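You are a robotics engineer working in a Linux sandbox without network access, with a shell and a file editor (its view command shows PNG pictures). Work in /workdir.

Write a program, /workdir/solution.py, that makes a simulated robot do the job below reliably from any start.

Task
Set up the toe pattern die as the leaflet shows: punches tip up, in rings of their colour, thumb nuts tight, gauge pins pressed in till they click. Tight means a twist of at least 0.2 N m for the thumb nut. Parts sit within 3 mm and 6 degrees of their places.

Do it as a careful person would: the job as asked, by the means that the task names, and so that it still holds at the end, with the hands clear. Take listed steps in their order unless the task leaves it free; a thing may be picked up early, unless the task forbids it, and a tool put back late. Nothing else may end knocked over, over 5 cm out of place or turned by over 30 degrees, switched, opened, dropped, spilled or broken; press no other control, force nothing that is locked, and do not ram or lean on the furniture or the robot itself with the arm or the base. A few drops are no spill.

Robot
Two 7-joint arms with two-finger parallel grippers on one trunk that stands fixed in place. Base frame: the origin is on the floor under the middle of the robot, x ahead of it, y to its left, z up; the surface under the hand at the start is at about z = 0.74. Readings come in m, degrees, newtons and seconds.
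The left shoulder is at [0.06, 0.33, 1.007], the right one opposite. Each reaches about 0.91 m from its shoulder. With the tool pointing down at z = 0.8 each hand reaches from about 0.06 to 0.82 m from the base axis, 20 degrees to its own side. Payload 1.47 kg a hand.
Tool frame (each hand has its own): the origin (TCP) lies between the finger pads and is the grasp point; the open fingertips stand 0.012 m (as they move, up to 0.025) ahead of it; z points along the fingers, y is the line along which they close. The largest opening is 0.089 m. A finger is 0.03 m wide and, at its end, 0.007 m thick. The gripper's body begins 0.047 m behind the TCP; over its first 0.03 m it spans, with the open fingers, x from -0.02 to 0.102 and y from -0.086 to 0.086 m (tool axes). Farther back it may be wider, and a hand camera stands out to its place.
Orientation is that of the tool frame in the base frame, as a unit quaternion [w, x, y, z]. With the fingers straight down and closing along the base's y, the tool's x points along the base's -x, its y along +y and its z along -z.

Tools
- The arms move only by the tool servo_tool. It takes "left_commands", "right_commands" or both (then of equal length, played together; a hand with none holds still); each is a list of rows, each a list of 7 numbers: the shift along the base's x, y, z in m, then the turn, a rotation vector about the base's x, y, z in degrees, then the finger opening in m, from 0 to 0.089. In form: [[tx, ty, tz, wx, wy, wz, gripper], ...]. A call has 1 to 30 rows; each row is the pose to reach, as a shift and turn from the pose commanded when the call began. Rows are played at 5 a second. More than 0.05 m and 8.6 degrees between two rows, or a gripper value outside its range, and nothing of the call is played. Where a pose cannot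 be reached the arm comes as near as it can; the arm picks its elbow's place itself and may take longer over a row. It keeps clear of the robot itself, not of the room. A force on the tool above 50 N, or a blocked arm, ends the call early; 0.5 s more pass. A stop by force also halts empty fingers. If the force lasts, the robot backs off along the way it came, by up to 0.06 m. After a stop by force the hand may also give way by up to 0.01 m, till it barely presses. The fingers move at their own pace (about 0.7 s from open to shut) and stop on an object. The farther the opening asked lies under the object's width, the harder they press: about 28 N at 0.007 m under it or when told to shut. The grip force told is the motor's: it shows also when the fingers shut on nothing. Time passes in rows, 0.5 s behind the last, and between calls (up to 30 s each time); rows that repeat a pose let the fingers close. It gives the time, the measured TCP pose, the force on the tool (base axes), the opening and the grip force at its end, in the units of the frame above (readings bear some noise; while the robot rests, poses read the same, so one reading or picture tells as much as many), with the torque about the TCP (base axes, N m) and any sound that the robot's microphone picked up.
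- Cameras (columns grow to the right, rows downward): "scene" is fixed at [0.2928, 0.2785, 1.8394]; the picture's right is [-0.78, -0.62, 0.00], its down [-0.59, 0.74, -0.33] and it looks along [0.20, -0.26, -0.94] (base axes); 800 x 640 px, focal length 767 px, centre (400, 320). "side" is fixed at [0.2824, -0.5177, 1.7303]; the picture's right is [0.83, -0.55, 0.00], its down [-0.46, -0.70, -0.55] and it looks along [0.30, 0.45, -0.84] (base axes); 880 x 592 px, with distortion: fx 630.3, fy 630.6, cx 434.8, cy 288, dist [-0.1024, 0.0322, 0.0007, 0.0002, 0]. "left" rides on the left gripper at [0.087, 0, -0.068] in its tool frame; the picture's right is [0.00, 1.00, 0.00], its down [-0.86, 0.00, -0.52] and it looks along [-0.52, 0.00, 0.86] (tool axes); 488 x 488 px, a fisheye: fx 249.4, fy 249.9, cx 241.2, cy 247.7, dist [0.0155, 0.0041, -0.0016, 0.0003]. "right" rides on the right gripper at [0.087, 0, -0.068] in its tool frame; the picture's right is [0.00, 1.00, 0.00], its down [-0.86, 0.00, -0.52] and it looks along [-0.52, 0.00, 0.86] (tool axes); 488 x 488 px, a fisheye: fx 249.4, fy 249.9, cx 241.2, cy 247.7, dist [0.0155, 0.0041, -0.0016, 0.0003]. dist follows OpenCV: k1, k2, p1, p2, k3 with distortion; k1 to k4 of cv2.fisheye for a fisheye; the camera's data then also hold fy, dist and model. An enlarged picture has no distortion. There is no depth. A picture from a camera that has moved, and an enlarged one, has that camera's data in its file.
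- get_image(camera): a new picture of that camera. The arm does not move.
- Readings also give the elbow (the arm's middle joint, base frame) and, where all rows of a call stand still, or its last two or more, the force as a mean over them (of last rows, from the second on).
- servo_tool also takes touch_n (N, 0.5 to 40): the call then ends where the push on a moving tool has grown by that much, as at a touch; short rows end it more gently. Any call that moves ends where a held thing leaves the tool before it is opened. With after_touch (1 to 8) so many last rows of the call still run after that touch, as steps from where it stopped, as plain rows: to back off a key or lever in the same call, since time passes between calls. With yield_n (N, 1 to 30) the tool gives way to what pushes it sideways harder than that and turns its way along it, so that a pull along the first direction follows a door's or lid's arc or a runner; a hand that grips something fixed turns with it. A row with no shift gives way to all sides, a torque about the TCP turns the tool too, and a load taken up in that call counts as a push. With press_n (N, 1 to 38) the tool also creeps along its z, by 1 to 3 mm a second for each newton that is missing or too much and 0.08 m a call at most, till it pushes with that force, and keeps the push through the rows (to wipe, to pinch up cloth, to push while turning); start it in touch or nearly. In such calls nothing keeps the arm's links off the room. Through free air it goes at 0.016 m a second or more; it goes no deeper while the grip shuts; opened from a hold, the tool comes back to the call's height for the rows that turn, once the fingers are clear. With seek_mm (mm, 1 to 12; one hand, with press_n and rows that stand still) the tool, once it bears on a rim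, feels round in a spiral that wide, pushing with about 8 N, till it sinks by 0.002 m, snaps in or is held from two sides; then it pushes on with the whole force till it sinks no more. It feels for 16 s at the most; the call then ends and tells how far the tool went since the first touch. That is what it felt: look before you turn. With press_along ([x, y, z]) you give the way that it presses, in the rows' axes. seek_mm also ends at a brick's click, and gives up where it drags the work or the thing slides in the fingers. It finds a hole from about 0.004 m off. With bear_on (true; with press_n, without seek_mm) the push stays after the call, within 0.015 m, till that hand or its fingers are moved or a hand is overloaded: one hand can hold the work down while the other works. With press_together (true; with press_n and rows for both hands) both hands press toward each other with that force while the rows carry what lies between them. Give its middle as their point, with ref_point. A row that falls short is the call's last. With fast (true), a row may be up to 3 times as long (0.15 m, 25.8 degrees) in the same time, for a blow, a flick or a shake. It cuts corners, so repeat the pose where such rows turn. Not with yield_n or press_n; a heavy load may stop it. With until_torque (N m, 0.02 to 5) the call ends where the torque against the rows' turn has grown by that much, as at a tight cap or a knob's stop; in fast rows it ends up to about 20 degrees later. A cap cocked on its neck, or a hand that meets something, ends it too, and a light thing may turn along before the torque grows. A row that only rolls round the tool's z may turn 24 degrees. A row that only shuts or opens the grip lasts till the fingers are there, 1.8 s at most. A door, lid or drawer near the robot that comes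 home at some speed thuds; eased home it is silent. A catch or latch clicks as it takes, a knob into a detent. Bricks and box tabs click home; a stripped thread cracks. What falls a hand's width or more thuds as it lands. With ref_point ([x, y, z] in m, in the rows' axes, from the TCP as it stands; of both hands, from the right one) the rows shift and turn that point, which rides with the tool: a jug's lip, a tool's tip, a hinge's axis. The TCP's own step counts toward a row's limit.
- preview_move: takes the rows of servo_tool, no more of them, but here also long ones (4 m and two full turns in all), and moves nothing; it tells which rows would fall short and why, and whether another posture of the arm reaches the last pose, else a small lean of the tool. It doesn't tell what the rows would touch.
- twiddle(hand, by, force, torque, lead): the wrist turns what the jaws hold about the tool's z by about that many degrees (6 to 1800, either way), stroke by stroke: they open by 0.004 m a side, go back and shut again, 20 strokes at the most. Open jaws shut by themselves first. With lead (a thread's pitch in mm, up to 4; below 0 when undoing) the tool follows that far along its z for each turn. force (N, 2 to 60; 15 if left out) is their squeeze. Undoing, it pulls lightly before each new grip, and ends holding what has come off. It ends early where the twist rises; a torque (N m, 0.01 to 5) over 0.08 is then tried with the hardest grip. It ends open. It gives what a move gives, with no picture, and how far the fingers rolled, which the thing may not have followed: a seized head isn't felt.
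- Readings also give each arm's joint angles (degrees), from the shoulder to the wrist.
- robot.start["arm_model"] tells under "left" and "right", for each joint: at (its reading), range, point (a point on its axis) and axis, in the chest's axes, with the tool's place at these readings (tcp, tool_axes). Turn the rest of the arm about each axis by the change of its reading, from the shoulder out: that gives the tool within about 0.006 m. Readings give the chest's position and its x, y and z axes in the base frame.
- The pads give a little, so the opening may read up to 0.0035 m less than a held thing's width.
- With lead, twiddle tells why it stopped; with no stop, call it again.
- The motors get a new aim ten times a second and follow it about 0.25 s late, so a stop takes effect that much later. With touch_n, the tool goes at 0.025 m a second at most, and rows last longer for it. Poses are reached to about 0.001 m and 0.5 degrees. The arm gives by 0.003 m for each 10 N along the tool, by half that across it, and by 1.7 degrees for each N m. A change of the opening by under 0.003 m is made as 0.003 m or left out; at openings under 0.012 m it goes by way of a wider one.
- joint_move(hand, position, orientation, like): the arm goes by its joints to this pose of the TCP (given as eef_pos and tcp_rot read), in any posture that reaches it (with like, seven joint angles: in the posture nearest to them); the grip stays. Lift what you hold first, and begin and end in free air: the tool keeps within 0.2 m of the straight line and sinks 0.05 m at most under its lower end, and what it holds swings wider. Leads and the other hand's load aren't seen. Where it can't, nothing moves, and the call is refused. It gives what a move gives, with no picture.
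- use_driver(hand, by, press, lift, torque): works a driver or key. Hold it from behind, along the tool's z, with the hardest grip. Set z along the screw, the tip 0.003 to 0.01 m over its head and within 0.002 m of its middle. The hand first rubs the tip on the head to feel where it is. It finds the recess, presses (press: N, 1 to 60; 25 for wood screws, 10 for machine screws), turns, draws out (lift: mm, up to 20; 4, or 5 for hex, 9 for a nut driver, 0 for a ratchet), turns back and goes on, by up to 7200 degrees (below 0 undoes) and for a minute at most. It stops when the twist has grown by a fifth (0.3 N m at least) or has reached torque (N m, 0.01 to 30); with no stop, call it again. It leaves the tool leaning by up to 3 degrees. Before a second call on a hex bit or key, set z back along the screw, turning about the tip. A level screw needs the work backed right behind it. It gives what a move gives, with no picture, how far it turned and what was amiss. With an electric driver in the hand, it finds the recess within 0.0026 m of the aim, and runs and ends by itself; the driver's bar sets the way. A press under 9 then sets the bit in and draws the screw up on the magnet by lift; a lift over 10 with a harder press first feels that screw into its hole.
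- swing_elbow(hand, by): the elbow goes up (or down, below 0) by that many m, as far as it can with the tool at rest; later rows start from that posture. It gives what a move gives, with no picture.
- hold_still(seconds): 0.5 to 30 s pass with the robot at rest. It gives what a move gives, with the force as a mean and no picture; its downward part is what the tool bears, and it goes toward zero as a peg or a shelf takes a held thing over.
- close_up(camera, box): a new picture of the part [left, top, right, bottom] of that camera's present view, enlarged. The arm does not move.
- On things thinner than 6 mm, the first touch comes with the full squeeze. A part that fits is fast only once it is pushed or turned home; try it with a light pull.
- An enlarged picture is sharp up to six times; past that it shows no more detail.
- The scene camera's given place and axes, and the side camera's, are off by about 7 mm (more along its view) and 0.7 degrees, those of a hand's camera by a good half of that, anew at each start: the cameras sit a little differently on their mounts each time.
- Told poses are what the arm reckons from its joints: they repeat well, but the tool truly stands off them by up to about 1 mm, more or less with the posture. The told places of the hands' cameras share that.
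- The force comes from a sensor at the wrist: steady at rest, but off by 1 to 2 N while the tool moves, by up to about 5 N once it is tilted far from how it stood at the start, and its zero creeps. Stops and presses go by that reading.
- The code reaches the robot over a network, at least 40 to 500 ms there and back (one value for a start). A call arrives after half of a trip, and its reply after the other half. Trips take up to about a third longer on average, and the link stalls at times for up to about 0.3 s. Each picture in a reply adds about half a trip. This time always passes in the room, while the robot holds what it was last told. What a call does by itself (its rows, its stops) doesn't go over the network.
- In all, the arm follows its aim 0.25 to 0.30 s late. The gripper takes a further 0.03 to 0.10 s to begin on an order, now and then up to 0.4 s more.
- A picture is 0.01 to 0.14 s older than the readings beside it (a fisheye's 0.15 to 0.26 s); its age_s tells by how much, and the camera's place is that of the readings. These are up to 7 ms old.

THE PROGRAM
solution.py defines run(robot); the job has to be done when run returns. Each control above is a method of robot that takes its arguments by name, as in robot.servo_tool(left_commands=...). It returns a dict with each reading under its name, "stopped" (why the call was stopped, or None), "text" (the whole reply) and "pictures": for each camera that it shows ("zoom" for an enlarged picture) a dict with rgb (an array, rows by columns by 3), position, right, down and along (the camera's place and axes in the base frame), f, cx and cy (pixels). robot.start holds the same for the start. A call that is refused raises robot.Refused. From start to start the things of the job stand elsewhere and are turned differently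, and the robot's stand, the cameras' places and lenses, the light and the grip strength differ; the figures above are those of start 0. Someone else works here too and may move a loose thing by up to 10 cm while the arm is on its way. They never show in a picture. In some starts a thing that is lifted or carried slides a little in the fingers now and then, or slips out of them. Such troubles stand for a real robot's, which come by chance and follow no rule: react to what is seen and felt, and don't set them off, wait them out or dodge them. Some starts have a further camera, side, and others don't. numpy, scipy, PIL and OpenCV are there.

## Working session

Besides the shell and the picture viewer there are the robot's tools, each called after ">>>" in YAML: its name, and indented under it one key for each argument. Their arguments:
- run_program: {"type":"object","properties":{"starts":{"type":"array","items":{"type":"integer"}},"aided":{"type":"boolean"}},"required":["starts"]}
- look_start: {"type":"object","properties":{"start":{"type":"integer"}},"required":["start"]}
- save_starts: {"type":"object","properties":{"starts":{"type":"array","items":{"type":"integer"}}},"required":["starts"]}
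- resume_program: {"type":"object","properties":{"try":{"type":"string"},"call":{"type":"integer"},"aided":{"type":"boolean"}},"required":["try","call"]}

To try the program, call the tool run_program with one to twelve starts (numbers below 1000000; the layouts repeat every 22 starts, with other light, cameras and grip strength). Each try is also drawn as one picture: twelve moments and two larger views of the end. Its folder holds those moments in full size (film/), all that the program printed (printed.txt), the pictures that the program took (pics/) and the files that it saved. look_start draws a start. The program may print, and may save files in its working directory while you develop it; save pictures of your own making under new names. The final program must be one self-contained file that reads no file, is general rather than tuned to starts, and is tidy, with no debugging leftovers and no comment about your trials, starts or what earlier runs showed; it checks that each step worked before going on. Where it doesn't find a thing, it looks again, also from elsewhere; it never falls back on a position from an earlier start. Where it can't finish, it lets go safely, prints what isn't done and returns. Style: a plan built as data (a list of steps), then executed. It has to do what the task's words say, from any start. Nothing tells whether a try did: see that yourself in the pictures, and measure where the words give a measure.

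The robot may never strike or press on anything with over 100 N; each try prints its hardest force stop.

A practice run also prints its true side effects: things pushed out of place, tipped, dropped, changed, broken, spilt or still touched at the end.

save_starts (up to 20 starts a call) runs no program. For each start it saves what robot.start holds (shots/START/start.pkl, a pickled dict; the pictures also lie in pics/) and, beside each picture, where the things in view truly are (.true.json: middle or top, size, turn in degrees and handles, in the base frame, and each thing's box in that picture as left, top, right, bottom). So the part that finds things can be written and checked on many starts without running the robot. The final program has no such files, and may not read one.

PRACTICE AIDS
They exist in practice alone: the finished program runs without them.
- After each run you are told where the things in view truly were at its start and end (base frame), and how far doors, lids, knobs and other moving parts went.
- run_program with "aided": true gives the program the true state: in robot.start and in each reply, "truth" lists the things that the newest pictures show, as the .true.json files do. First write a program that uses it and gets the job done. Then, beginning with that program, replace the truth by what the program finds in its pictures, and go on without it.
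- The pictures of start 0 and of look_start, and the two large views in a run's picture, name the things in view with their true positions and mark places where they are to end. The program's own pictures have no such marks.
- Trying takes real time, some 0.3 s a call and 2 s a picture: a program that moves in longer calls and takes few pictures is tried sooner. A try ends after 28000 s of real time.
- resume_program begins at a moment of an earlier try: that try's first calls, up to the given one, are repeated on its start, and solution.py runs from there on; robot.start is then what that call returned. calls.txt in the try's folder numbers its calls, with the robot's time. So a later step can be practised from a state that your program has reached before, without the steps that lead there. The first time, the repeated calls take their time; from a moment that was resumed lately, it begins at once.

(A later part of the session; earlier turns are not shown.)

View /workdir/tmp/a.png

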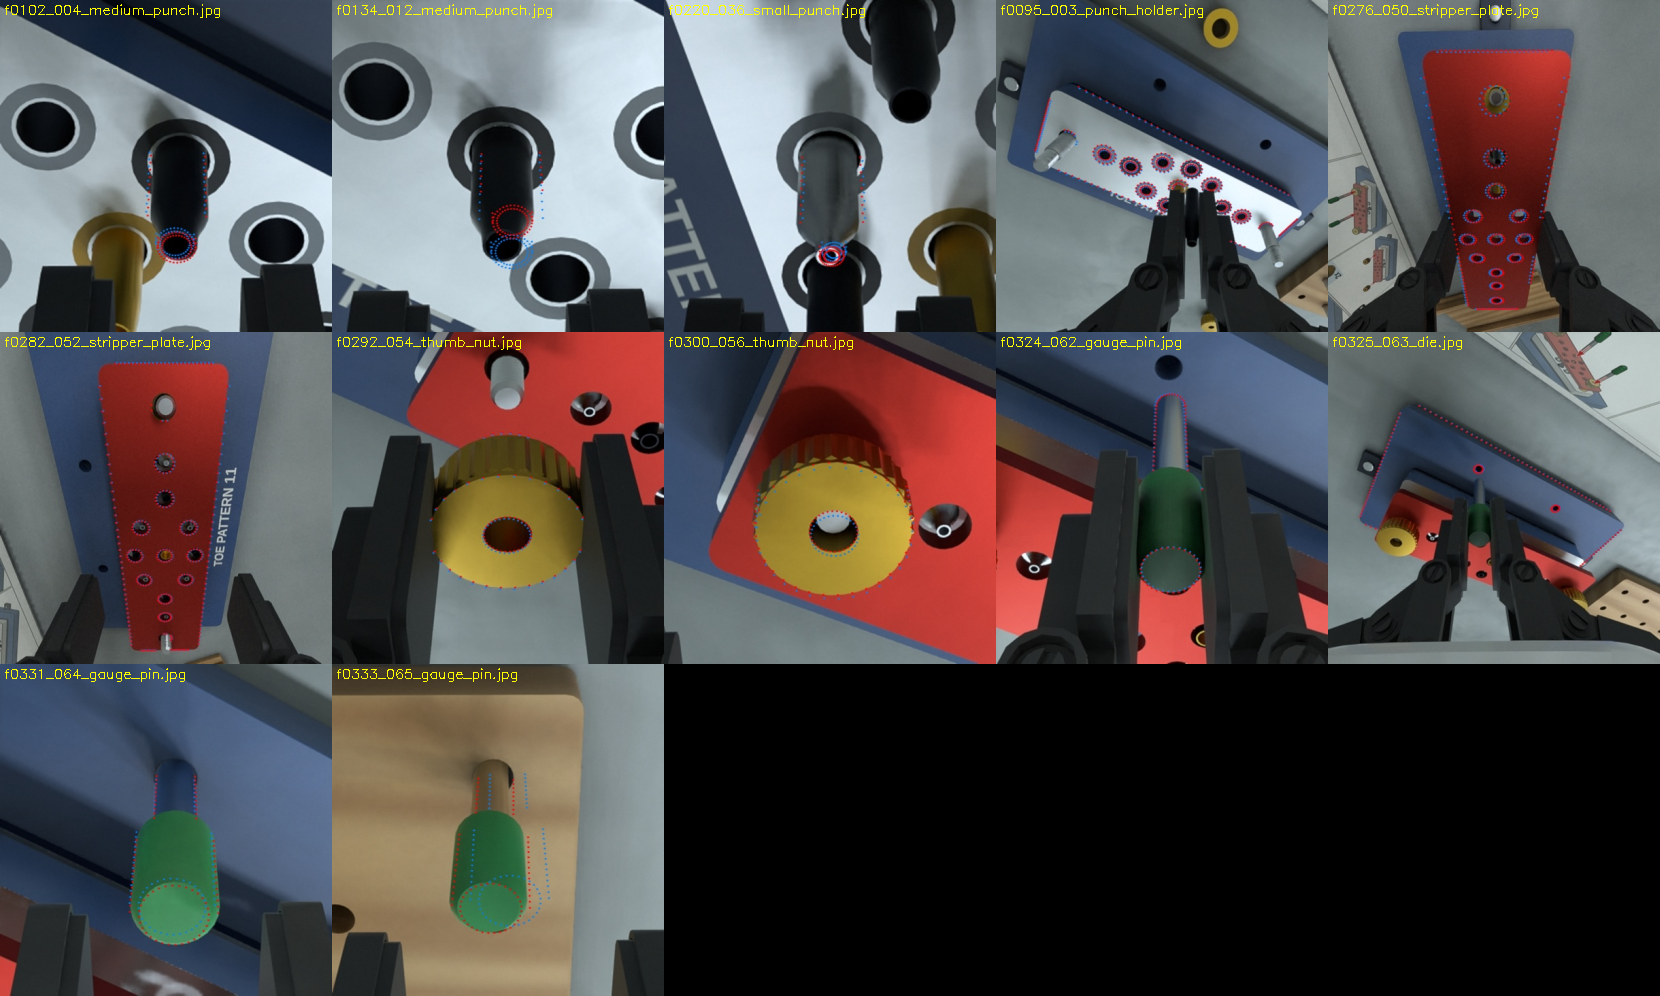

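```bash
cd /workdir; wc -l src/*; cat src/p1_geometry.py
```

```text
   57 src/base0.py
    1 src/cfg.py
   58 src/dev.py
   41 src/devrun.py
  247 src/p1_geometry.py
  248 src/p2_vision.py
  189 src/p3_arm.py
  470 src/p4_job.py
   11 src/probe1.py
 1322 total
"""Sets up the toe pattern die as its leaflet shows.

Lengths are in millimetres and angles in degrees; poses are 4 x 4 matrices in the base frame.
Every thing has its origin in the middle of its underside, with z up.
"""
from collections import namedtuple
from functools import lru_cache
from itertools import product

import cv2
import numpy as np
from scipy.optimize import least_squares
from scipy.spatial.transform import Rotation


# ---------------------------------------------------------------- poses

def rigid(rotation, position):
    pose = np.eye(4)
    pose[:3, :3], pose[:3, 3] = rotation, position
    return pose


def at(x=0.0, y=0.0, z=0.0, yaw=0.0):
    c, s = np.cos(np.radians(yaw)), np.sin(np.radians(yaw))
    return rigid([[c, -s, 0], [s, c, 0], [0, 0, 1]], (x, y, z))


def motion(step):
    """The pose made of a shift step[:3] and a rotation vector step[3:]."""
    return rigid(cv2.Rodrigues(np.radians(np.asarray(step[3:], float)))[0], step[:3])


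def inverse(pose):
    return rigid(pose[:3, :3].T, -pose[:3, :3].T @ pose[:3, 3])


def apply(pose, points):
    return np.asarray(points, float) @ pose[:3, :3].T + pose[:3, 3]


def shifted(pose, shift):
    return rigid(pose[:3, :3], pose[:3, 3] + shift)


def raised(pose, height):
    return shifted(pose, (0, 0, height))


def yaw_of(pose):
    return np.degrees(np.arctan2(pose[1, 0], pose[0, 0]))


def tilt_of(pose):
    return np.degrees(np.arccos(np.clip(pose[2, 2], -1, 1)))


def wrapped(angle):
    return (angle + 180) % 360 - 180


def apart(a, b):
    """The level distance between two poses."""
    return np.hypot(*(a[:2, 3] - b[:2, 3]))


FINGERS_DOWN = np.diag([1.0, -1.0, -1.0])


def tool_pose(position, heading, lean=0.0, roll=0.0):
    """Heading is the bearing of the hand's camera; lean swings the fingers toward that side."""
    turn = Rotation.from_euler("ZYX", [heading, -lean, roll], degrees=True)
    return rigid(turn.as_matrix() @ FINGERS_DOWN, position)


def attitude_of(tool):
    """Heading, lean and roll of a tool pose."""
    return Rotation.from_matrix(tool[:3, :3] @ FINGERS_DOWN).as_euler("ZYX", degrees=True) * (1, -1, 1)


# ---------------------------------------------------------------- shapes

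def circle(x, y, z, radius, count=24):
    """Points and tangents of a level circle."""
    angle = (np.arange(count) + 0.5) * 2 * np.pi / count
    out = np.column_stack([np.cos(angle), np.sin(angle), np.zeros(count)])
    return (x, y, z) + radius * out, np.cross((0, 0, 1), out)


def line(start, end, count):
    along = np.subtract(end, start, dtype=float)
    return np.linspace(start, end, count), np.tile(along / np.linalg.norm(along), (count, 1))


def joined(curves):
    return np.vstack([c[0] for c in curves]), np.vstack([c[1] for c in curves])


def box_distance(points, low, high):
    outside = np.maximum(low - points, points - high)
    return np.linalg.norm(np.maximum(outside, 0), axis=-1) + np.minimum(outside.max(-1), 0)


class Slab:
    """A flat box, long along its y, with circles (x, y, radius) on its top."""

    def __init__(self, width, length, height, circles=()):
        self.width, self.length, self.height, self.circles = width, length, height, circles
        self.low = np.array([-width / 2, -length / 2, 0])
        self.high = np.array([width / 2, length / 2, height])

    def outline(self, eye):
        """Points and tangents of the edges that show from eye."""
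        curves = [circle(x, y, self.height, radius, 16) for x, y, radius in self.circles]
        for axis, side in product((0, 1), (-1, 1)):
            ends = np.zeros((2, 3))
            ends[:, axis] = side * self.high[axis]
            ends[:, 1 - axis] = 8 - self.high[1 - axis], self.high[1 - axis] - 8
            ends[:, 2] = 0 if side * eye[axis] > self.high[axis] else self.height
            curves.append(line(*ends, 20 + int(self.high[1 - axis] / 5)))
        return joined(curves)

    def distance(self, points):
        return box_distance(points, self.low, self.high)


class Turned:
    """A round thing: cylinders (bottom, top, radius) and circles (z, radius) on its end faces."""

    def __init__(self, cylinders, circles):
        self.cylinders, self.circles = cylinders, circles
        self.height = max(top for _, top, _ in cylinders)
        self.radius = max(radius for _, _, radius in cylinders)
        self.width = 2 * self.radius
        self.low = np.array([-self.radius, -self.radius, 0])
        self.high = np.array([self.radius, self.radius, self.height])

    def outline(self, eye):
        """Points and tangents of the edges that show from eye."""
        away = max(np.hypot(eye[0], eye[1]), 1e-6)
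        toward = np.array([eye[0], eye[1], 0]) / away
        across = np.cross((0, 0, 1), toward)
        curves = [circle(0, 0, z, radius, 32) for z, radius in self.circles
                  if (eye[2] > z) == (z > self.height / 2)]
        for bottom, top, radius in self.cylinders:
            if away > 2 * radius:
                k = radius / away
                for side in (-1, 1):
                    rim = radius * (k * toward + side * np.sqrt(1 - k * k) * across)
                    curves.append(line(rim + (0, 0, bottom), rim + (0, 0, top), 2 + int((top - bottom) / 2)))
        bottom, top, radius = self.cylinders[0 if eye[2] > self.height / 2 else -1]
        points, tangents = circle(0, 0, bottom if eye[2] > self.height / 2 else top, radius, 32)
        near = points @ toward > radius * radius / away
        points, tangents = joined(curves + [(points[near], tangents[near])])
        shown = ~self.hides(points, eye)
        return points[shown], tangents[shown]

    def hides(self, points, eye):
        way = eye - points
        way /= np.linalg.norm(way, axis=1, keepdims=True)
        return self.distance(points[:, None] + np.arange(1, 25)[:, None] * way[:, None]).min(1) < -0.4

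    def distance(self, points):
        away, z = np.hypot(points[..., 0], points[..., 1]), points[..., 2]
        parts = [(away - radius, np.maximum(bottom - z, z - top)) for bottom, top, radius in self.cylinders]
        return np.min([np.hypot(np.maximum(a, 0), np.maximum(b, 0)) + np.minimum(np.maximum(a, b), 0)
                       for a, b in parts], axis=0)


class Stand:
    """The leaflet on its tent-shaped stand; the origin is the middle of its front foot."""

    low, high = np.array([0, -210, 0]), np.array([290, 210, 262])

    def outline(self, _):
        corners = [(0, -210, 0), (0, 210, 0), (145, 210, 262), (145, -210, 262)]
        return joined([line(corners[k - 1], corners[k], 50) for k in range(4)])

    def distance(self, points):
        x, y, z = points.T
        return np.maximum(0.875 * (abs(x - 145) - 145) + 0.484 * z, abs(y) - 210)


def punch_shape(tip):
    return Turned([(0, 33, 4.0), (38, 40, tip)], [(40, tip - 0.05), (40, tip - 0.55)])


# ---------------------------------------------------------------- the parts and the plan

TABLE = 740.0
STUDS = [(0, 82), (0, -82)]
GAUGE_HOLES = [(55, 45), (55, -45)]
RINGS = {"large punch": [(0, 0)],
         "medium punch": [(19, 0), (-19, 0), (0, 38), (0, -38)],
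         "small punch": [(0, 57), (0, -57), (14, 20), (14, -20), (-14, 20), (-14, -20)]}
PATTERN = [place for places in RINGS.values() for place in places]
SLOTS = list(product((-40, 0, 40), (-80, -40, 0, 40, 80)))
SLOT_FLOOR = 5.0
STUD_LINE = at(-7.5, 0, 20)

SHAPES = {
    "die": Slab(135, 250, 20, [(x - 7.5, y, 4.1) for x, y in GAUGE_HOLES]),
    "stud": Turned([(0, 43, 5.0), (43, 57, 4.0)], [(57, 3.0)]),
    "lug": Slab(28, 26, 12),
    "rack": Slab(270, 160, 20),
    "block": Slab(120, 200, 18),
    "leaflet": Stand(),
    "backing plate": Slab(56, 196, 4, [(x, y, 5.5) for x, y in STUDS]),
    "punch holder": Slab(56, 196, 18, [(x, y, 5.5) for x, y in STUDS]
                         + [(x, y, radius) for x, y in PATTERN for radius in (4.3, 7.35)]),
    "stripper plate": Slab(56, 196, 6, [(x, y, 5.5) for x, y in STUDS] + [(x, y, 4.8) for x, y in PATTERN]),
    "large punch": punch_shape(3.5),
    "medium punch": punch_shape(2.5),
    "small punch": punch_shape(1.5),
    "spring": Turned([(0, 16, 10.5)], [(16, 10.5), (16, 5.6), (0, 10.5), (0, 5.6)]),
    "thumb nut": Turned([(0, 6.5, 9.0), (6.5, 18, 14.0)], [(18, 13.7), (18, 4.2), (0, 9.0), (0, 4.2)]),
    "gauge pin": Turned([(0, 39, 4.0), (39, 63, 7.0)], [(63, 5.5)]),
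}
PLATES = {"stripper plate": "red", "backing plate": "dark", "punch holder": "light"}
STANDING_IN_BLOCK = (*RINGS, "gauge pin")
LYING_LOOSE = ("spring", "thumb nut")

# bite: how far below its top the fingertips take a part; seat: its final height over the die;
# mouth: how far over its seat it starts to go in; drop: from how far over its seat it may be let go;
# guide: the thing that its place is measured from.
Handling = namedtuple("Handling", "bite seat mouth drop guide")
HANDLING = {
    "backing plate": Handling(8, 0, 57, 9, "die"),
    "punch holder": Handling(15, 4, 53, 6, "die"),
    **{kind: Handling(17, 4, 18, 11, "punch holder") for kind in RINGS},
    "spring": Handling(12, 22, 35, 16, "die"),
    "stripper plate": Handling(11, 38, 19, 2, "die"),
    "thumb nut": Handling(10, 44, 13, 13, "die"),
    "gauge pin": Handling(18, -15, 15, 0, "die"),
}

Step = namedtuple("Step", "kind place finish")
PLAN = [
    Step("backing plate", (0, 0), "let_down"),
    Step("punch holder", (0, 0), "let_down"),
    *[Step(kind, place, "let_down") for kind, places in RINGS.items() for place in places],
    *[Step("spring", place, "let_down") for place in STUDS],
    Step("stripper plate", (0, 0), "let_down"),
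    *[Step("thumb nut", place, "screw_tight") for place in STUDS],
    *[Step("gauge pin", place, "press_home") for place in GAUGE_HOLES],
]
```

```bash
cd /workdir; cat src/p2_vision.py
```

```text
# ---------------------------------------------------------------- the hand's shape

def finger_length(gap):
    """How far the fingertips stand ahead of the TCP."""
    return np.interp(gap, (0, 8, 20, 40, 56, 70, 89), (24.4, 25.1, 25.5, 24.2, 22.2, 18.8, 12.4))


def hand_boxes(gap):
    """The gripper as boxes (low corner, high corner) in the tool frame; the last three are its camera and wrist."""
    tip, inner = finger_length(gap), gap / 2
    finger = [((-12, inner, tip - 3), (12, inner + 7, tip)),
              ((-15, inner, tip - 38), (15, inner + 7, tip - 3)),
              ((-6, inner + 7, tip - 38), (6, inner + 11, tip - 9)),
              ((-16, inner, tip - 52), (16, inner + 18, tip - 38)),
              ((-19, inner / 2, -77), (19, min(inner + 42, 86), tip - 52))]
    mirrored = [((a[0], -b[1], a[2]), (b[0], -a[1], b[2])) for a, b in finger]
    rest = [((-21, -55, -77), (21, 55, -47)), ((-39, -55, -160), (39, 55, -77)),
            ((70, -17, -88), (104, 17, -50)), ((30, -10, -150), (100, 10, -88)),
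            ((-48, -48, -300), (48, 48, -160))]
    return np.array(finger + mirrored + rest, float)


def box_points(low, high, spacing):
    """Points spread over a box's faces."""
    axes = [np.linspace(a, b, 2 + int((b - a) / spacing)) for a, b in zip(low, high)]
    grid = np.stack(np.meshgrid(*axes), -1).reshape(-1, 3)
    return grid[((grid == low) | (grid == high)).any(1)]


# ---------------------------------------------------------------- pictures

class View:
    """A picture with its camera. Screens are boxes (pose, low, high) that hide what lies behind them."""

    def __init__(self, picture, correction=np.eye(4), screens=()):
        self.picture, self.screens = picture, list(screens)
        self.rgb = picture["rgb"].astype(np.float32)
        u, _, v = np.linalg.svd(np.column_stack([picture[axis] for axis in ("right", "down", "along")]))
        self.told = rigid(u @ v, 1000 * np.asarray(picture["position"]))
        self.pose = self.told @ correction
        self.size = np.array(self.rgb.shape[1::-1])

    def pixels(self, local):
        """Array coordinates of points given in the camera's frame."""
        lens = self.picture
        x, y, z = np.moveaxis(local, -1, 0)
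        if lens.get("model") == "fisheye":
            r = np.hypot(x, y) + 1e-9
            angle = np.arctan2(r, z)
            scale = angle * np.polyval([*lens["dist"][::-1], 1], angle ** 2) / r
            u, v = x * scale, y * scale
        else:
            u, v = x / np.maximum(z, 1), y / np.maximum(z, 1)
            if "dist" in lens:
                k1, k2, p1, p2, k3 = lens["dist"]
                r2 = np.minimum(u * u + v * v, 1.5)
                scale = np.polyval([k3, k2, k1, 1], r2)
                u, v = (u * scale + 2 * p1 * u * v + p2 * (r2 + 2 * u * u),
                        v * scale + 2 * p2 * u * v + p1 * (r2 + 2 * v * v))
        return np.stack([u * lens["f"] + lens["cx"], v * lens.get("fy", lens["f"]) + lens["cy"]], -1) - 0.5

    def project(self, points):
        return self.pixels(apply(inverse(self.pose), points))

    def pixel_size(self, point):
        return np.linalg.norm(point - self.pose[:3, 3]) / self.picture["f"]

    def sees(self, points):
        pixels = self.project(points)
        seen = ((pixels > 3) & (pixels < self.size - 4)).all(-1)
        if self.picture.get("model") == "fisheye":
            seen &= np.linalg.norm(pixels - self.size / 2, axis=-1) < self.size.min() / 2
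        for pose, low, high in self.screens:
            eye = apply(inverse(pose), self.pose[:3, 3])
            way = apply(inverse(pose), points) - eye + 1e-9
            a, b = (low - eye) / way, (high - eye) / way
            enter, leave = np.minimum(a, b).max(-1), np.maximum(a, b).min(-1)
            seen &= ~((enter < leave) & (enter > 0) & (enter < 0.995))
        return seen

    def colours(self, points):
        return sample(self.rgb, self.project(points))

    def trace(self, points, tangents):
        """Where a curve lies in the picture, and its normals there."""
        pixels = self.project(points)
        along = self.project(points + 0.05 * tangents) - pixels
        along /= np.linalg.norm(along, axis=1, keepdims=True) + 1e-12
        return pixels, along[:, ::-1] * (-1, 1)

    def edges(self, pixels, normals, reach):
        """The offset of the strongest edge within reach along each normal; NaN where there is none."""
        steps = np.arange(-reach - 2.5, reach + 2.75, 0.5)
        across = pixels[:, None] + steps[:, None] * normals[:, None]
        sideways = (normals[:, ::-1] * (-1, 1))[:, None]
        profile = sum(sample(self.rgb, across + k * sideways) for k in (-1, 0, 1)) / 3
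        slope = np.linalg.norm(cv2.filter2D(profile, -1, np.array([[-1, -3, -4, 0, 4, 3, 1]]) / 13), axis=-1)
        row, peak = np.arange(len(pixels)), slope[:, 5:-5].argmax(1) + 5
        a, b, c = (slope[row, peak + k] for k in (-1, 0, 1))
        offset = steps[peak] + 0.25 * (a - c) / np.minimum(a - 2 * b + c, -1e-6)
        return np.where((b >= a) & (b >= c) & (b > 2.5), offset, np.nan)


def sample(image, pixels):
    flat = np.asarray(pixels, np.float32).reshape(-1, 2)
    grid = np.pad(flat, ((0, -len(flat) % 1024), (0, 0))).reshape(-1, 1024, 2)
    values = cv2.remap(image, grid, None, cv2.INTER_LINEAR, borderMode=cv2.BORDER_REPLICATE)
    return values.reshape(-1, *image.shape[2:])[:len(flat)].reshape(*pixels.shape[:-1], *image.shape[2:])


def shown_outline(view, shape, pose):
    """The part of a shape's outline that the view shows, in the shape's own frame."""
    points, tangents = shape.outline(apply(inverse(pose), view.pose[:3, 3]))
    seen = view.sees(apply(pose, points))
    return points[seen], tangents[seen]


def snap(view, shape, pose, spans):
    """Of a grid of steps (as in motion) within spans, the one that best lays the outline on edges, and its spacing."""
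    points, tangents = shown_outline(view, shape, pose)
    if len(points) < 12:
        return np.zeros(6), 0.0
    points, tangents = (a[::1 + len(a) // 200] for a in (points, tangents))
    pixel = view.pixel_size(pose[:3, 3])
    lever = np.radians(np.linalg.norm(points, axis=1).max())
    extent = np.array(spans, float) * (1, 1, 1, lever, lever, lever)
    spacing = 1.5 * pixel
    while np.prod(2 * np.ceil(extent / spacing) + 1) > 5000:
        spacing *= 1.15
    grid = np.array(list(product(*(np.linspace(-span, span, 2 * int(n) + 1)
                                   for span, n in zip(spans, np.ceil(extent / spacing))))))
    turns = Rotation.from_rotvec(grid[:, 3:], degrees=True).as_matrix()
    pixels = view.project(apply(pose, points @ turns.transpose(0, 2, 1) + grid[:, None, :3]))
    _, normals = view.trace(apply(pose, points), tangents @ pose[:3, :3].T)
    blur = max(1.0, 0.5 * spacing / pixel)
    smooth = cv2.GaussianBlur(np.sqrt(view.rgb + 8), None, blur)
    slope = np.linalg.norm(sample(smooth, pixels + blur * normals) - sample(smooth, pixels - blur * normals), axis=-1)
    score = (slope / (slope + 0.8)).mean(1)
    return grid[score.argmax()], spacing / pixel


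Fit = namedtuple("Fit", "pose support shown")


def fit(view, shape, guess, doubts, spans=None):
    """The pose near guess that lays the shape's outline on the view's edges.

    Doubts are the likely errors of guess (as in motion); with spans, the shape is first sought that far.
    Support is the share of the outline in sight that lies on an edge, shown the count of its points.
    """
    step, spacing = snap(view, shape, guess, spans) if spans else (np.zeros(6), 2.0)
    stiffness = (np.array(doubts, float) + 1e-3) ** -2
    pixel = view.pixel_size(guess[:3, 3])
    for reach in (max(3.0, 1.5 * spacing), max(2.0, 0.7 * spacing), 2.0, 1.5):
        pose = guess @ motion(step)
        points, tangents = shown_outline(view, shape, pose)
        if len(points) < 12:
            return Fit(guess, 0.0, len(points))
        pixels, normals = view.trace(apply(pose, points), tangents @ pose[:3, :3].T)
        miss = np.nan_to_num(view.edges(pixels, normals, reach), nan=1e3)
        slopes = np.column_stack([((view.project(apply(guess @ motion(step + 0.01 * unit), points)) - pixels)
                                   * normals).sum(1) / 0.01 for unit in np.eye(6)])
        noise = len(points) * (0.04 ** 2 + (0.012 / pixel) ** 2)
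        change = np.zeros(6)
        for _ in range(10):
            weight = 1 / (1 + ((miss - slopes @ change) / max(0.35, reach / 5)) ** 2) / noise
            change = np.linalg.solve(slopes.T * weight @ slopes + np.diag(stiffness),
                                     slopes.T * weight @ miss - stiffness * step)
        step = step + change
    return Fit(guess @ motion(step), (abs(miss - slopes @ change) < 0.6 + 0.08 / pixel).mean(), len(points))


# ---------------------------------------------------------------- finding things on the bench

CELL = 2.0
BENCH = np.stack(np.meshgrid(np.arange(250, 1050, CELL), np.arange(-750, 700, CELL), indexing="ij"), -1)


def ramp(value, low, high):
    return np.clip((value - low) / (high - low), 0, 1)


def hues(rgb):
    """How much each colour, given relative to the bench's grey, looks like each material."""
    r, g, b = np.moveaxis(rgb, -1, 0)
    total = r + g + b + 0.15
    warm, red, yellow = (r - b) / total, (r - g) / total, (np.minimum(r, g) - b) / total
    plain = 1 - ramp(rgb.max(-1) - rgb.min(-1), 0.15, 0.3)
    return {"blue": ramp(-warm, 0.08, 0.16) * ramp(total, 0.9, 1.3),
            "red": ramp(red, 0.2, 0.3) * (1 - ramp(yellow, 0.08, 0.14)),
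            "wood": ramp(warm, 0.06, 0.12) * (1 - ramp(red, 0.2, 0.3)) * (1 - ramp(yellow, 0.16, 0.22)),
            "yellow": ramp(yellow, 0.13, 0.2) * ramp(red, -0.05, 0.0),
            "green": ramp(-red, 0.1, 0.2) * ramp(g - b, 0.0, 0.1),
            "dark": (1 - ramp(total, 1.6, 2.4)) * plain,
            "light": ramp(total, 1.5, 4.5) * plain}


class TopView:
    """Whole pictures laid together onto the level plane at height z."""

    def __init__(self, views, z):
        points = np.dstack([BENCH, np.full(BENCH.shape[:2], z)])
        layers, weights = [], []
        for view in views:
            seen = view.sees(points[::2, ::2]).repeat(2, 0).repeat(2, 1)[:len(points), :points.shape[1]]
            rgb = view.colours(points)
            middle = seen & (BENCH[..., 0] < 750) & (abs(BENCH[..., 1]) < 500)
            layers.append(hues(rgb / (np.median(rgb[middle], axis=0) + 1) if middle.any() else rgb))
            weights.append(seen * (500 / np.linalg.norm(points - view.pose[:3, 3], axis=-1)) ** 6)
        total = sum(weights)
        self.hue = {name: sum(layer[name] * weight for layer, weight in zip(layers, weights)) / (total + 1e-9)
                    for name in layers[0]}
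        self.hue["light"][total == 0] = 0.5

    def slabs(self, shape, hue, z, allowed):
        """The likeliest poses for a slab of that hue whose middle lies in the allowed cells."""
        half = int((np.hypot(shape.width, shape.length) / 2 + 12) / CELL)
        cells = np.dstack([*np.mgrid[-half:half + 1, -half:half + 1] * CELL, np.zeros((2 * half + 1,) * 2)])
        yaws, scores = range(-90, 90, 5), []
        for yaw in yaws:
            local = apply(at(yaw=-yaw), cells)
            out = (abs(local[..., :2]) - shape.high[:2]).max(-1)
            holes = np.zeros(out.shape, bool)
            for x, y, radius in shape.circles:
                holes |= np.hypot(local[..., 0] - x, local[..., 1] - y) < min(radius, 5.5)
            face, around = (out < 0) & ~holes, (out > 2) & (out < 12)
            kernel = face / face.sum() - around / around.sum()
            if hue == "light":
                kernel = 0.5 * kernel + 2 * (face / face.sum() - holes / holes.sum())
            scores.append(cv2.filter2D(self.hue[hue].astype(np.float32), -1, kernel.astype(np.float32)))
        score, turn = np.max(scores, 0) * allowed, np.argmax(scores, 0)
        poses = []
        while len(poses) < 3 and score.max() > 0.25:
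            cell = np.unravel_index(score.argmax(), score.shape)
            poses.append(at(*BENCH[cell], z, yaws[turn[cell]]))
            score[np.linalg.norm(BENCH - BENCH[cell], axis=-1) < 30] = 0
        return poses

    def spots(self, hue, allowed):
        """The middles (x, y) of the small patches of that hue, the largest first."""
        mask = cv2.morphologyEx((self.hue[hue] > 0.4).astype(np.uint8), cv2.MORPH_CLOSE, np.ones((3, 3)))
        _, _, stats, middles = cv2.connectedComponentsWithStats(mask)
        found = [(area, BENCH[int(row + 0.5), int(column + 0.5)])
                 for (_, _, width, height, area), (column, row) in zip(stats[1:], middles[1:])
                 if area * CELL ** 2 > 60 and max(width, height) * CELL < 75 and allowed[int(row), int(column)]]
        return [place for _, place in sorted(found, key=lambda item: -item[0])]
```

```bash
cd /workdir; cat src/p3_arm.py
```

```text
# ---------------------------------------------------------------- the arms

class Setback(Exception):
    """Something went wrong that a new attempt may mend."""


class Linkage:
    """An arm's joints, to foresee where its elbow goes: the arm follows a path with the least joint motion."""

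    def __init__(self, start, side):
        model = start["arm_model"][side]
        self.chest = rigid(np.transpose(start["chest axes"]), 1000 * np.array(start["chest position"]))
        self.points, self.rest = 1000 * np.array(model["point"]), np.array(model["at"])
        self.axes = np.array(model["axis"]) / np.linalg.norm(model["axis"], axis=1, keepdims=True)
        self.tool = rigid(np.transpose(model["tool_axes"]), 1000 * np.array(model["tcp"]))

    def place(self, joints):
        """The joints' points and axes, and the tool's pose."""
        link, points, axes = self.chest, [], []
        for point, axis, angle in zip(self.points, self.axes, joints - self.rest):
            points.append(apply(link, point))
            axes.append(link[:3, :3] @ axis)
            link = link @ at(*point) @ motion(np.r_[0, 0, 0, axis * angle]) @ at(*-point)
        return np.array(points), np.array(axes), link @ self.tool

    def follow(self, joints, goal, swing=0.0):
        """The joints one step on, with the tool at goal and the elbow swung to the left by about swing."""
        points, axes, tool = self.place(joints)
        slopes = np.hstack([np.cross(axes, tool[:3, 3] - points) / 300, axes]).T
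        error = np.r_[(goal[:3, 3] - tool[:3, 3]) / 300, cv2.Rodrigues(goal[:3, :3] @ tool[:3, :3].T)[0].ravel()]
        step = slopes.T @ np.linalg.solve(slopes @ slopes.T + 1e-4 * np.eye(6), error)
        free = np.linalg.svd(slopes)[2][-1]
        rate = np.cross(axes[:3], points[3] - points[:3])[:, 1] @ free[:3]
        return joints + np.degrees(step + free * np.clip(swing * rate / (rate ** 2 + 1), -0.1, 0.1))

    def leftmost(self, joints, poses):
        """How far to the left the elbow's housing gets while the tool goes through the poses."""
        extents = []
        for pose in poses:
            joints = self.follow(self.follow(joints, pose), pose)
            points, axes, _ = self.place(joints)
            extents.append(points[3, 1] + 60 * abs(axes[3, 1]) + 55)
        return max(extents)


class Arm:
    """One arm with its gripper and camera. Its aim is the commanded (x, y, z, heading, lean, roll)."""

    def __init__(self, robot, side):
        self.robot, self.side = robot, side
        self.outward = 1 if side == "left" else -1
        self.shoulder = np.array([60, 330 * self.outward, 1007])
        self.linkage = Linkage(robot.start, side)
        self.read(robot.start)
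        self.take_aim()
        self.opening = 89.0
        self.lens = robot.start["pictures"][side]
        self.mount = inverse(self.pose) @ View(self.lens).told
        self.correction = np.eye(4)
        self.load = None
        self.hold = None
        self.parked = False

    def read(self, reply):
        w, x, y, z = reply[self.side + "_tcp_rot"]
        self.pose = rigid(Rotation.from_quat([x, y, z, w]).as_matrix(), 1000 * np.array(reply[self.side + "_eef_pos"]))
        self.gap = 1000 * reply[self.side + "_finger_gap"]
        self.joints = np.array(reply[self.side + "_joint angles"])
        self.force = np.array(reply[self.side + "_wrist_force"])
        self.stopped, self.text = reply["stopped"], reply["text"]

    def take_aim(self):
        """Takes the measured pose for the commanded one."""
        self.aim = self.coordinates(self.pose, self.bearing(self.pose) + self.outward * self.joints[6])

    @property
    def aimed(self):
        return tool_pose(self.aim[:3], *self.aim[3:])

    def bearing(self, pose):
        return np.degrees(np.arctan2(pose[1, 3] - self.shoulder[1], pose[0, 3] - self.shoulder[0]))

    def coordinates(self, tool, near=None):
        """A tool pose as an aim, with the heading wound so that the wrist stays within its range."""
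        near = self.bearing(tool) if near is None else near
        heading, lean, roll = attitude_of(tool)
        return np.r_[tool[:3, 3], near + wrapped(heading - near), lean, roll]

    def winding(self, tool):
        return abs(wrapped(attitude_of(tool)[0] - self.bearing(tool)))

    def spare_reach(self, tool):
        axis = tool[:3, 2]
        wrist = tool[:3, 3] - 246.8 * axis - self.shoulder
        along = wrist @ axis
        return 641 - np.hypot(along, np.linalg.norm(wrist - along * axis) - 76)

    def drawn_in(self, tool):
        """The tool pose, brought toward the shoulder till it is well within reach."""
        inward = np.r_[self.shoulder[:2] - tool[:2, 3], 0]
        while self.spare_reach(tool) < 4:
            tool = shifted(tool, 0.004 * inward)
        return tool

    def course(self, poses, stride):
        """Aims at most stride apart that lead from the present aim through the poses."""
        aims = [self.aim]
        for pose in poses:
            goal = self.coordinates(pose)
            change = goal - aims[-1]
            count = max(np.linalg.norm(change[:3]) / stride, abs(change[3:]).sum() / 8, 1)
            aims += list(np.linspace(aims[-1], goal, int(np.ceil(count)) + 1)[1:])
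        return aims[1:]

    def move(self, *poses, opening=None, stride=40, rest=1, **options):
        """Goes through the poses. Tells whether it got there; only a touch that was asked for may stop it."""
        self.opening = self.opening if opening is None else opening
        aims = self.course(poses, stride) or [self.aim]
        aims += aims[-1:] * rest
        while aims:
            count = 30 if np.ptp([aim[3] for aim in [self.aim] + aims[:30]]) < 140 else 20
            batch, aims, start = aims[:count], aims[count:], self.aim
            back = self.aimed[:3, :3].T
            rows = [[*(aim[:3] - start[:3]) / 1000,
                     *Rotation.from_matrix(tool_pose(aim[:3], *aim[3:])[:3, :3] @ back).as_rotvec(degrees=True),
                     self.opening / 1000] for aim in batch]
            self.read(self.robot.servo_tool(**{self.side + "_commands": np.array(rows).tolist()}, **options))
            self.aim = batch[-1]
            touched = "touch_n" in options and "as was asked" in (self.stopped or "")
            if touched:
                way = self.aim - start
                self.aim = start + way * ((self.pose[:3, 3] - start[:3]) @ way[:3]) / (way[:3] @ way[:3] + 1e-9)
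            elif self.stopped or "press_n" in options or np.linalg.norm(self.pose[:3, 3] - self.aim[:3]) > 8:
                self.take_aim()
            elif rest and not aims:
                self.aim = self.aim + 0.15 * (self.coordinates(self.pose, self.aim[3]) - self.aim)
            self.check_load()
            if touched:
                return False
            if self.stopped and "press_n" not in options:
                raise Setback(f"the {self.side} arm was stopped: {self.stopped}")
        return True

    def mind_elbow(self, poses, limit):
        """Swings the elbow to the right first where it would pass limit on the way through the poses."""
        course = [tool_pose(aim[:3], *aim[3:]) for aim in self.course(poses, 40)]
        joints, here = self.joints, self.aimed
        if self.linkage.leftmost(joints, course) < limit:
            return
        for _ in range(12):
            for _ in range(4):
                joints = self.linkage.follow(self.linkage.follow(joints, here, -4), here)
            if self.linkage.leftmost(joints, course) < limit - 20:
                break
        x, y, z, w = Rotation.from_matrix(here[:3, :3]).as_quat().tolist()
        self.read(self.robot.joint_move(hand=self.side, position=(here[:3, 3] / 1000).tolist(),
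                                        orientation=[w, x, y, z], like=joints.tolist()))
        self.check_load()

    def check_load(self):
        if self.load and self.opening == 0 and self.gap < self.load.shape.width - 5:
            self.load.lost, kind, self.load = True, self.load.kind, None
            raise Setback(f"the {kind} slipped out of the fingers")

    def grip(self, opening):
        self.move(opening=opening, rest=2)

    def press(self, force, seek=None):
        """Pushes straight down; with seek, feels that far round for the hole."""
        self.move(rest=9, press_n=force, press_along=[0, 0, -1], **({"seek_mm": seek} if seek else {}))

    def screens(self):
        return [(self.pose, low - 0.5, high + 0.5) for low, high in hand_boxes(self.gap)[:-3]]

    def look(self):
        """A whole picture from the hand's camera."""
        return View(self.robot.get_image(camera=self.side)["pictures"][self.side], self.correction, self.screens())

    def zoom(self, shape, pose, margin):
        """An enlarged picture of where a shape at that pose would show."""
        corners = apply(pose, box_points(shape.low - margin, shape.high + margin, 40))
        whole = View(self.lens)
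        pixels = whole.pixels(apply(inverse(self.pose @ self.mount @ self.correction), corners))
        low, high = np.clip(pixels.min(0), 30, whole.size - 70), np.clip(pixels.max(0), 70, whole.size - 30)
        grow = np.maximum(40 - (high - low), 0) / 2
        reply = self.robot.close_up(camera=self.side, box=[int(v) for v in (*(low - grow), *(high + grow))])
        return View(reply["pictures"]["zoom"], self.correction, self.screens())
```

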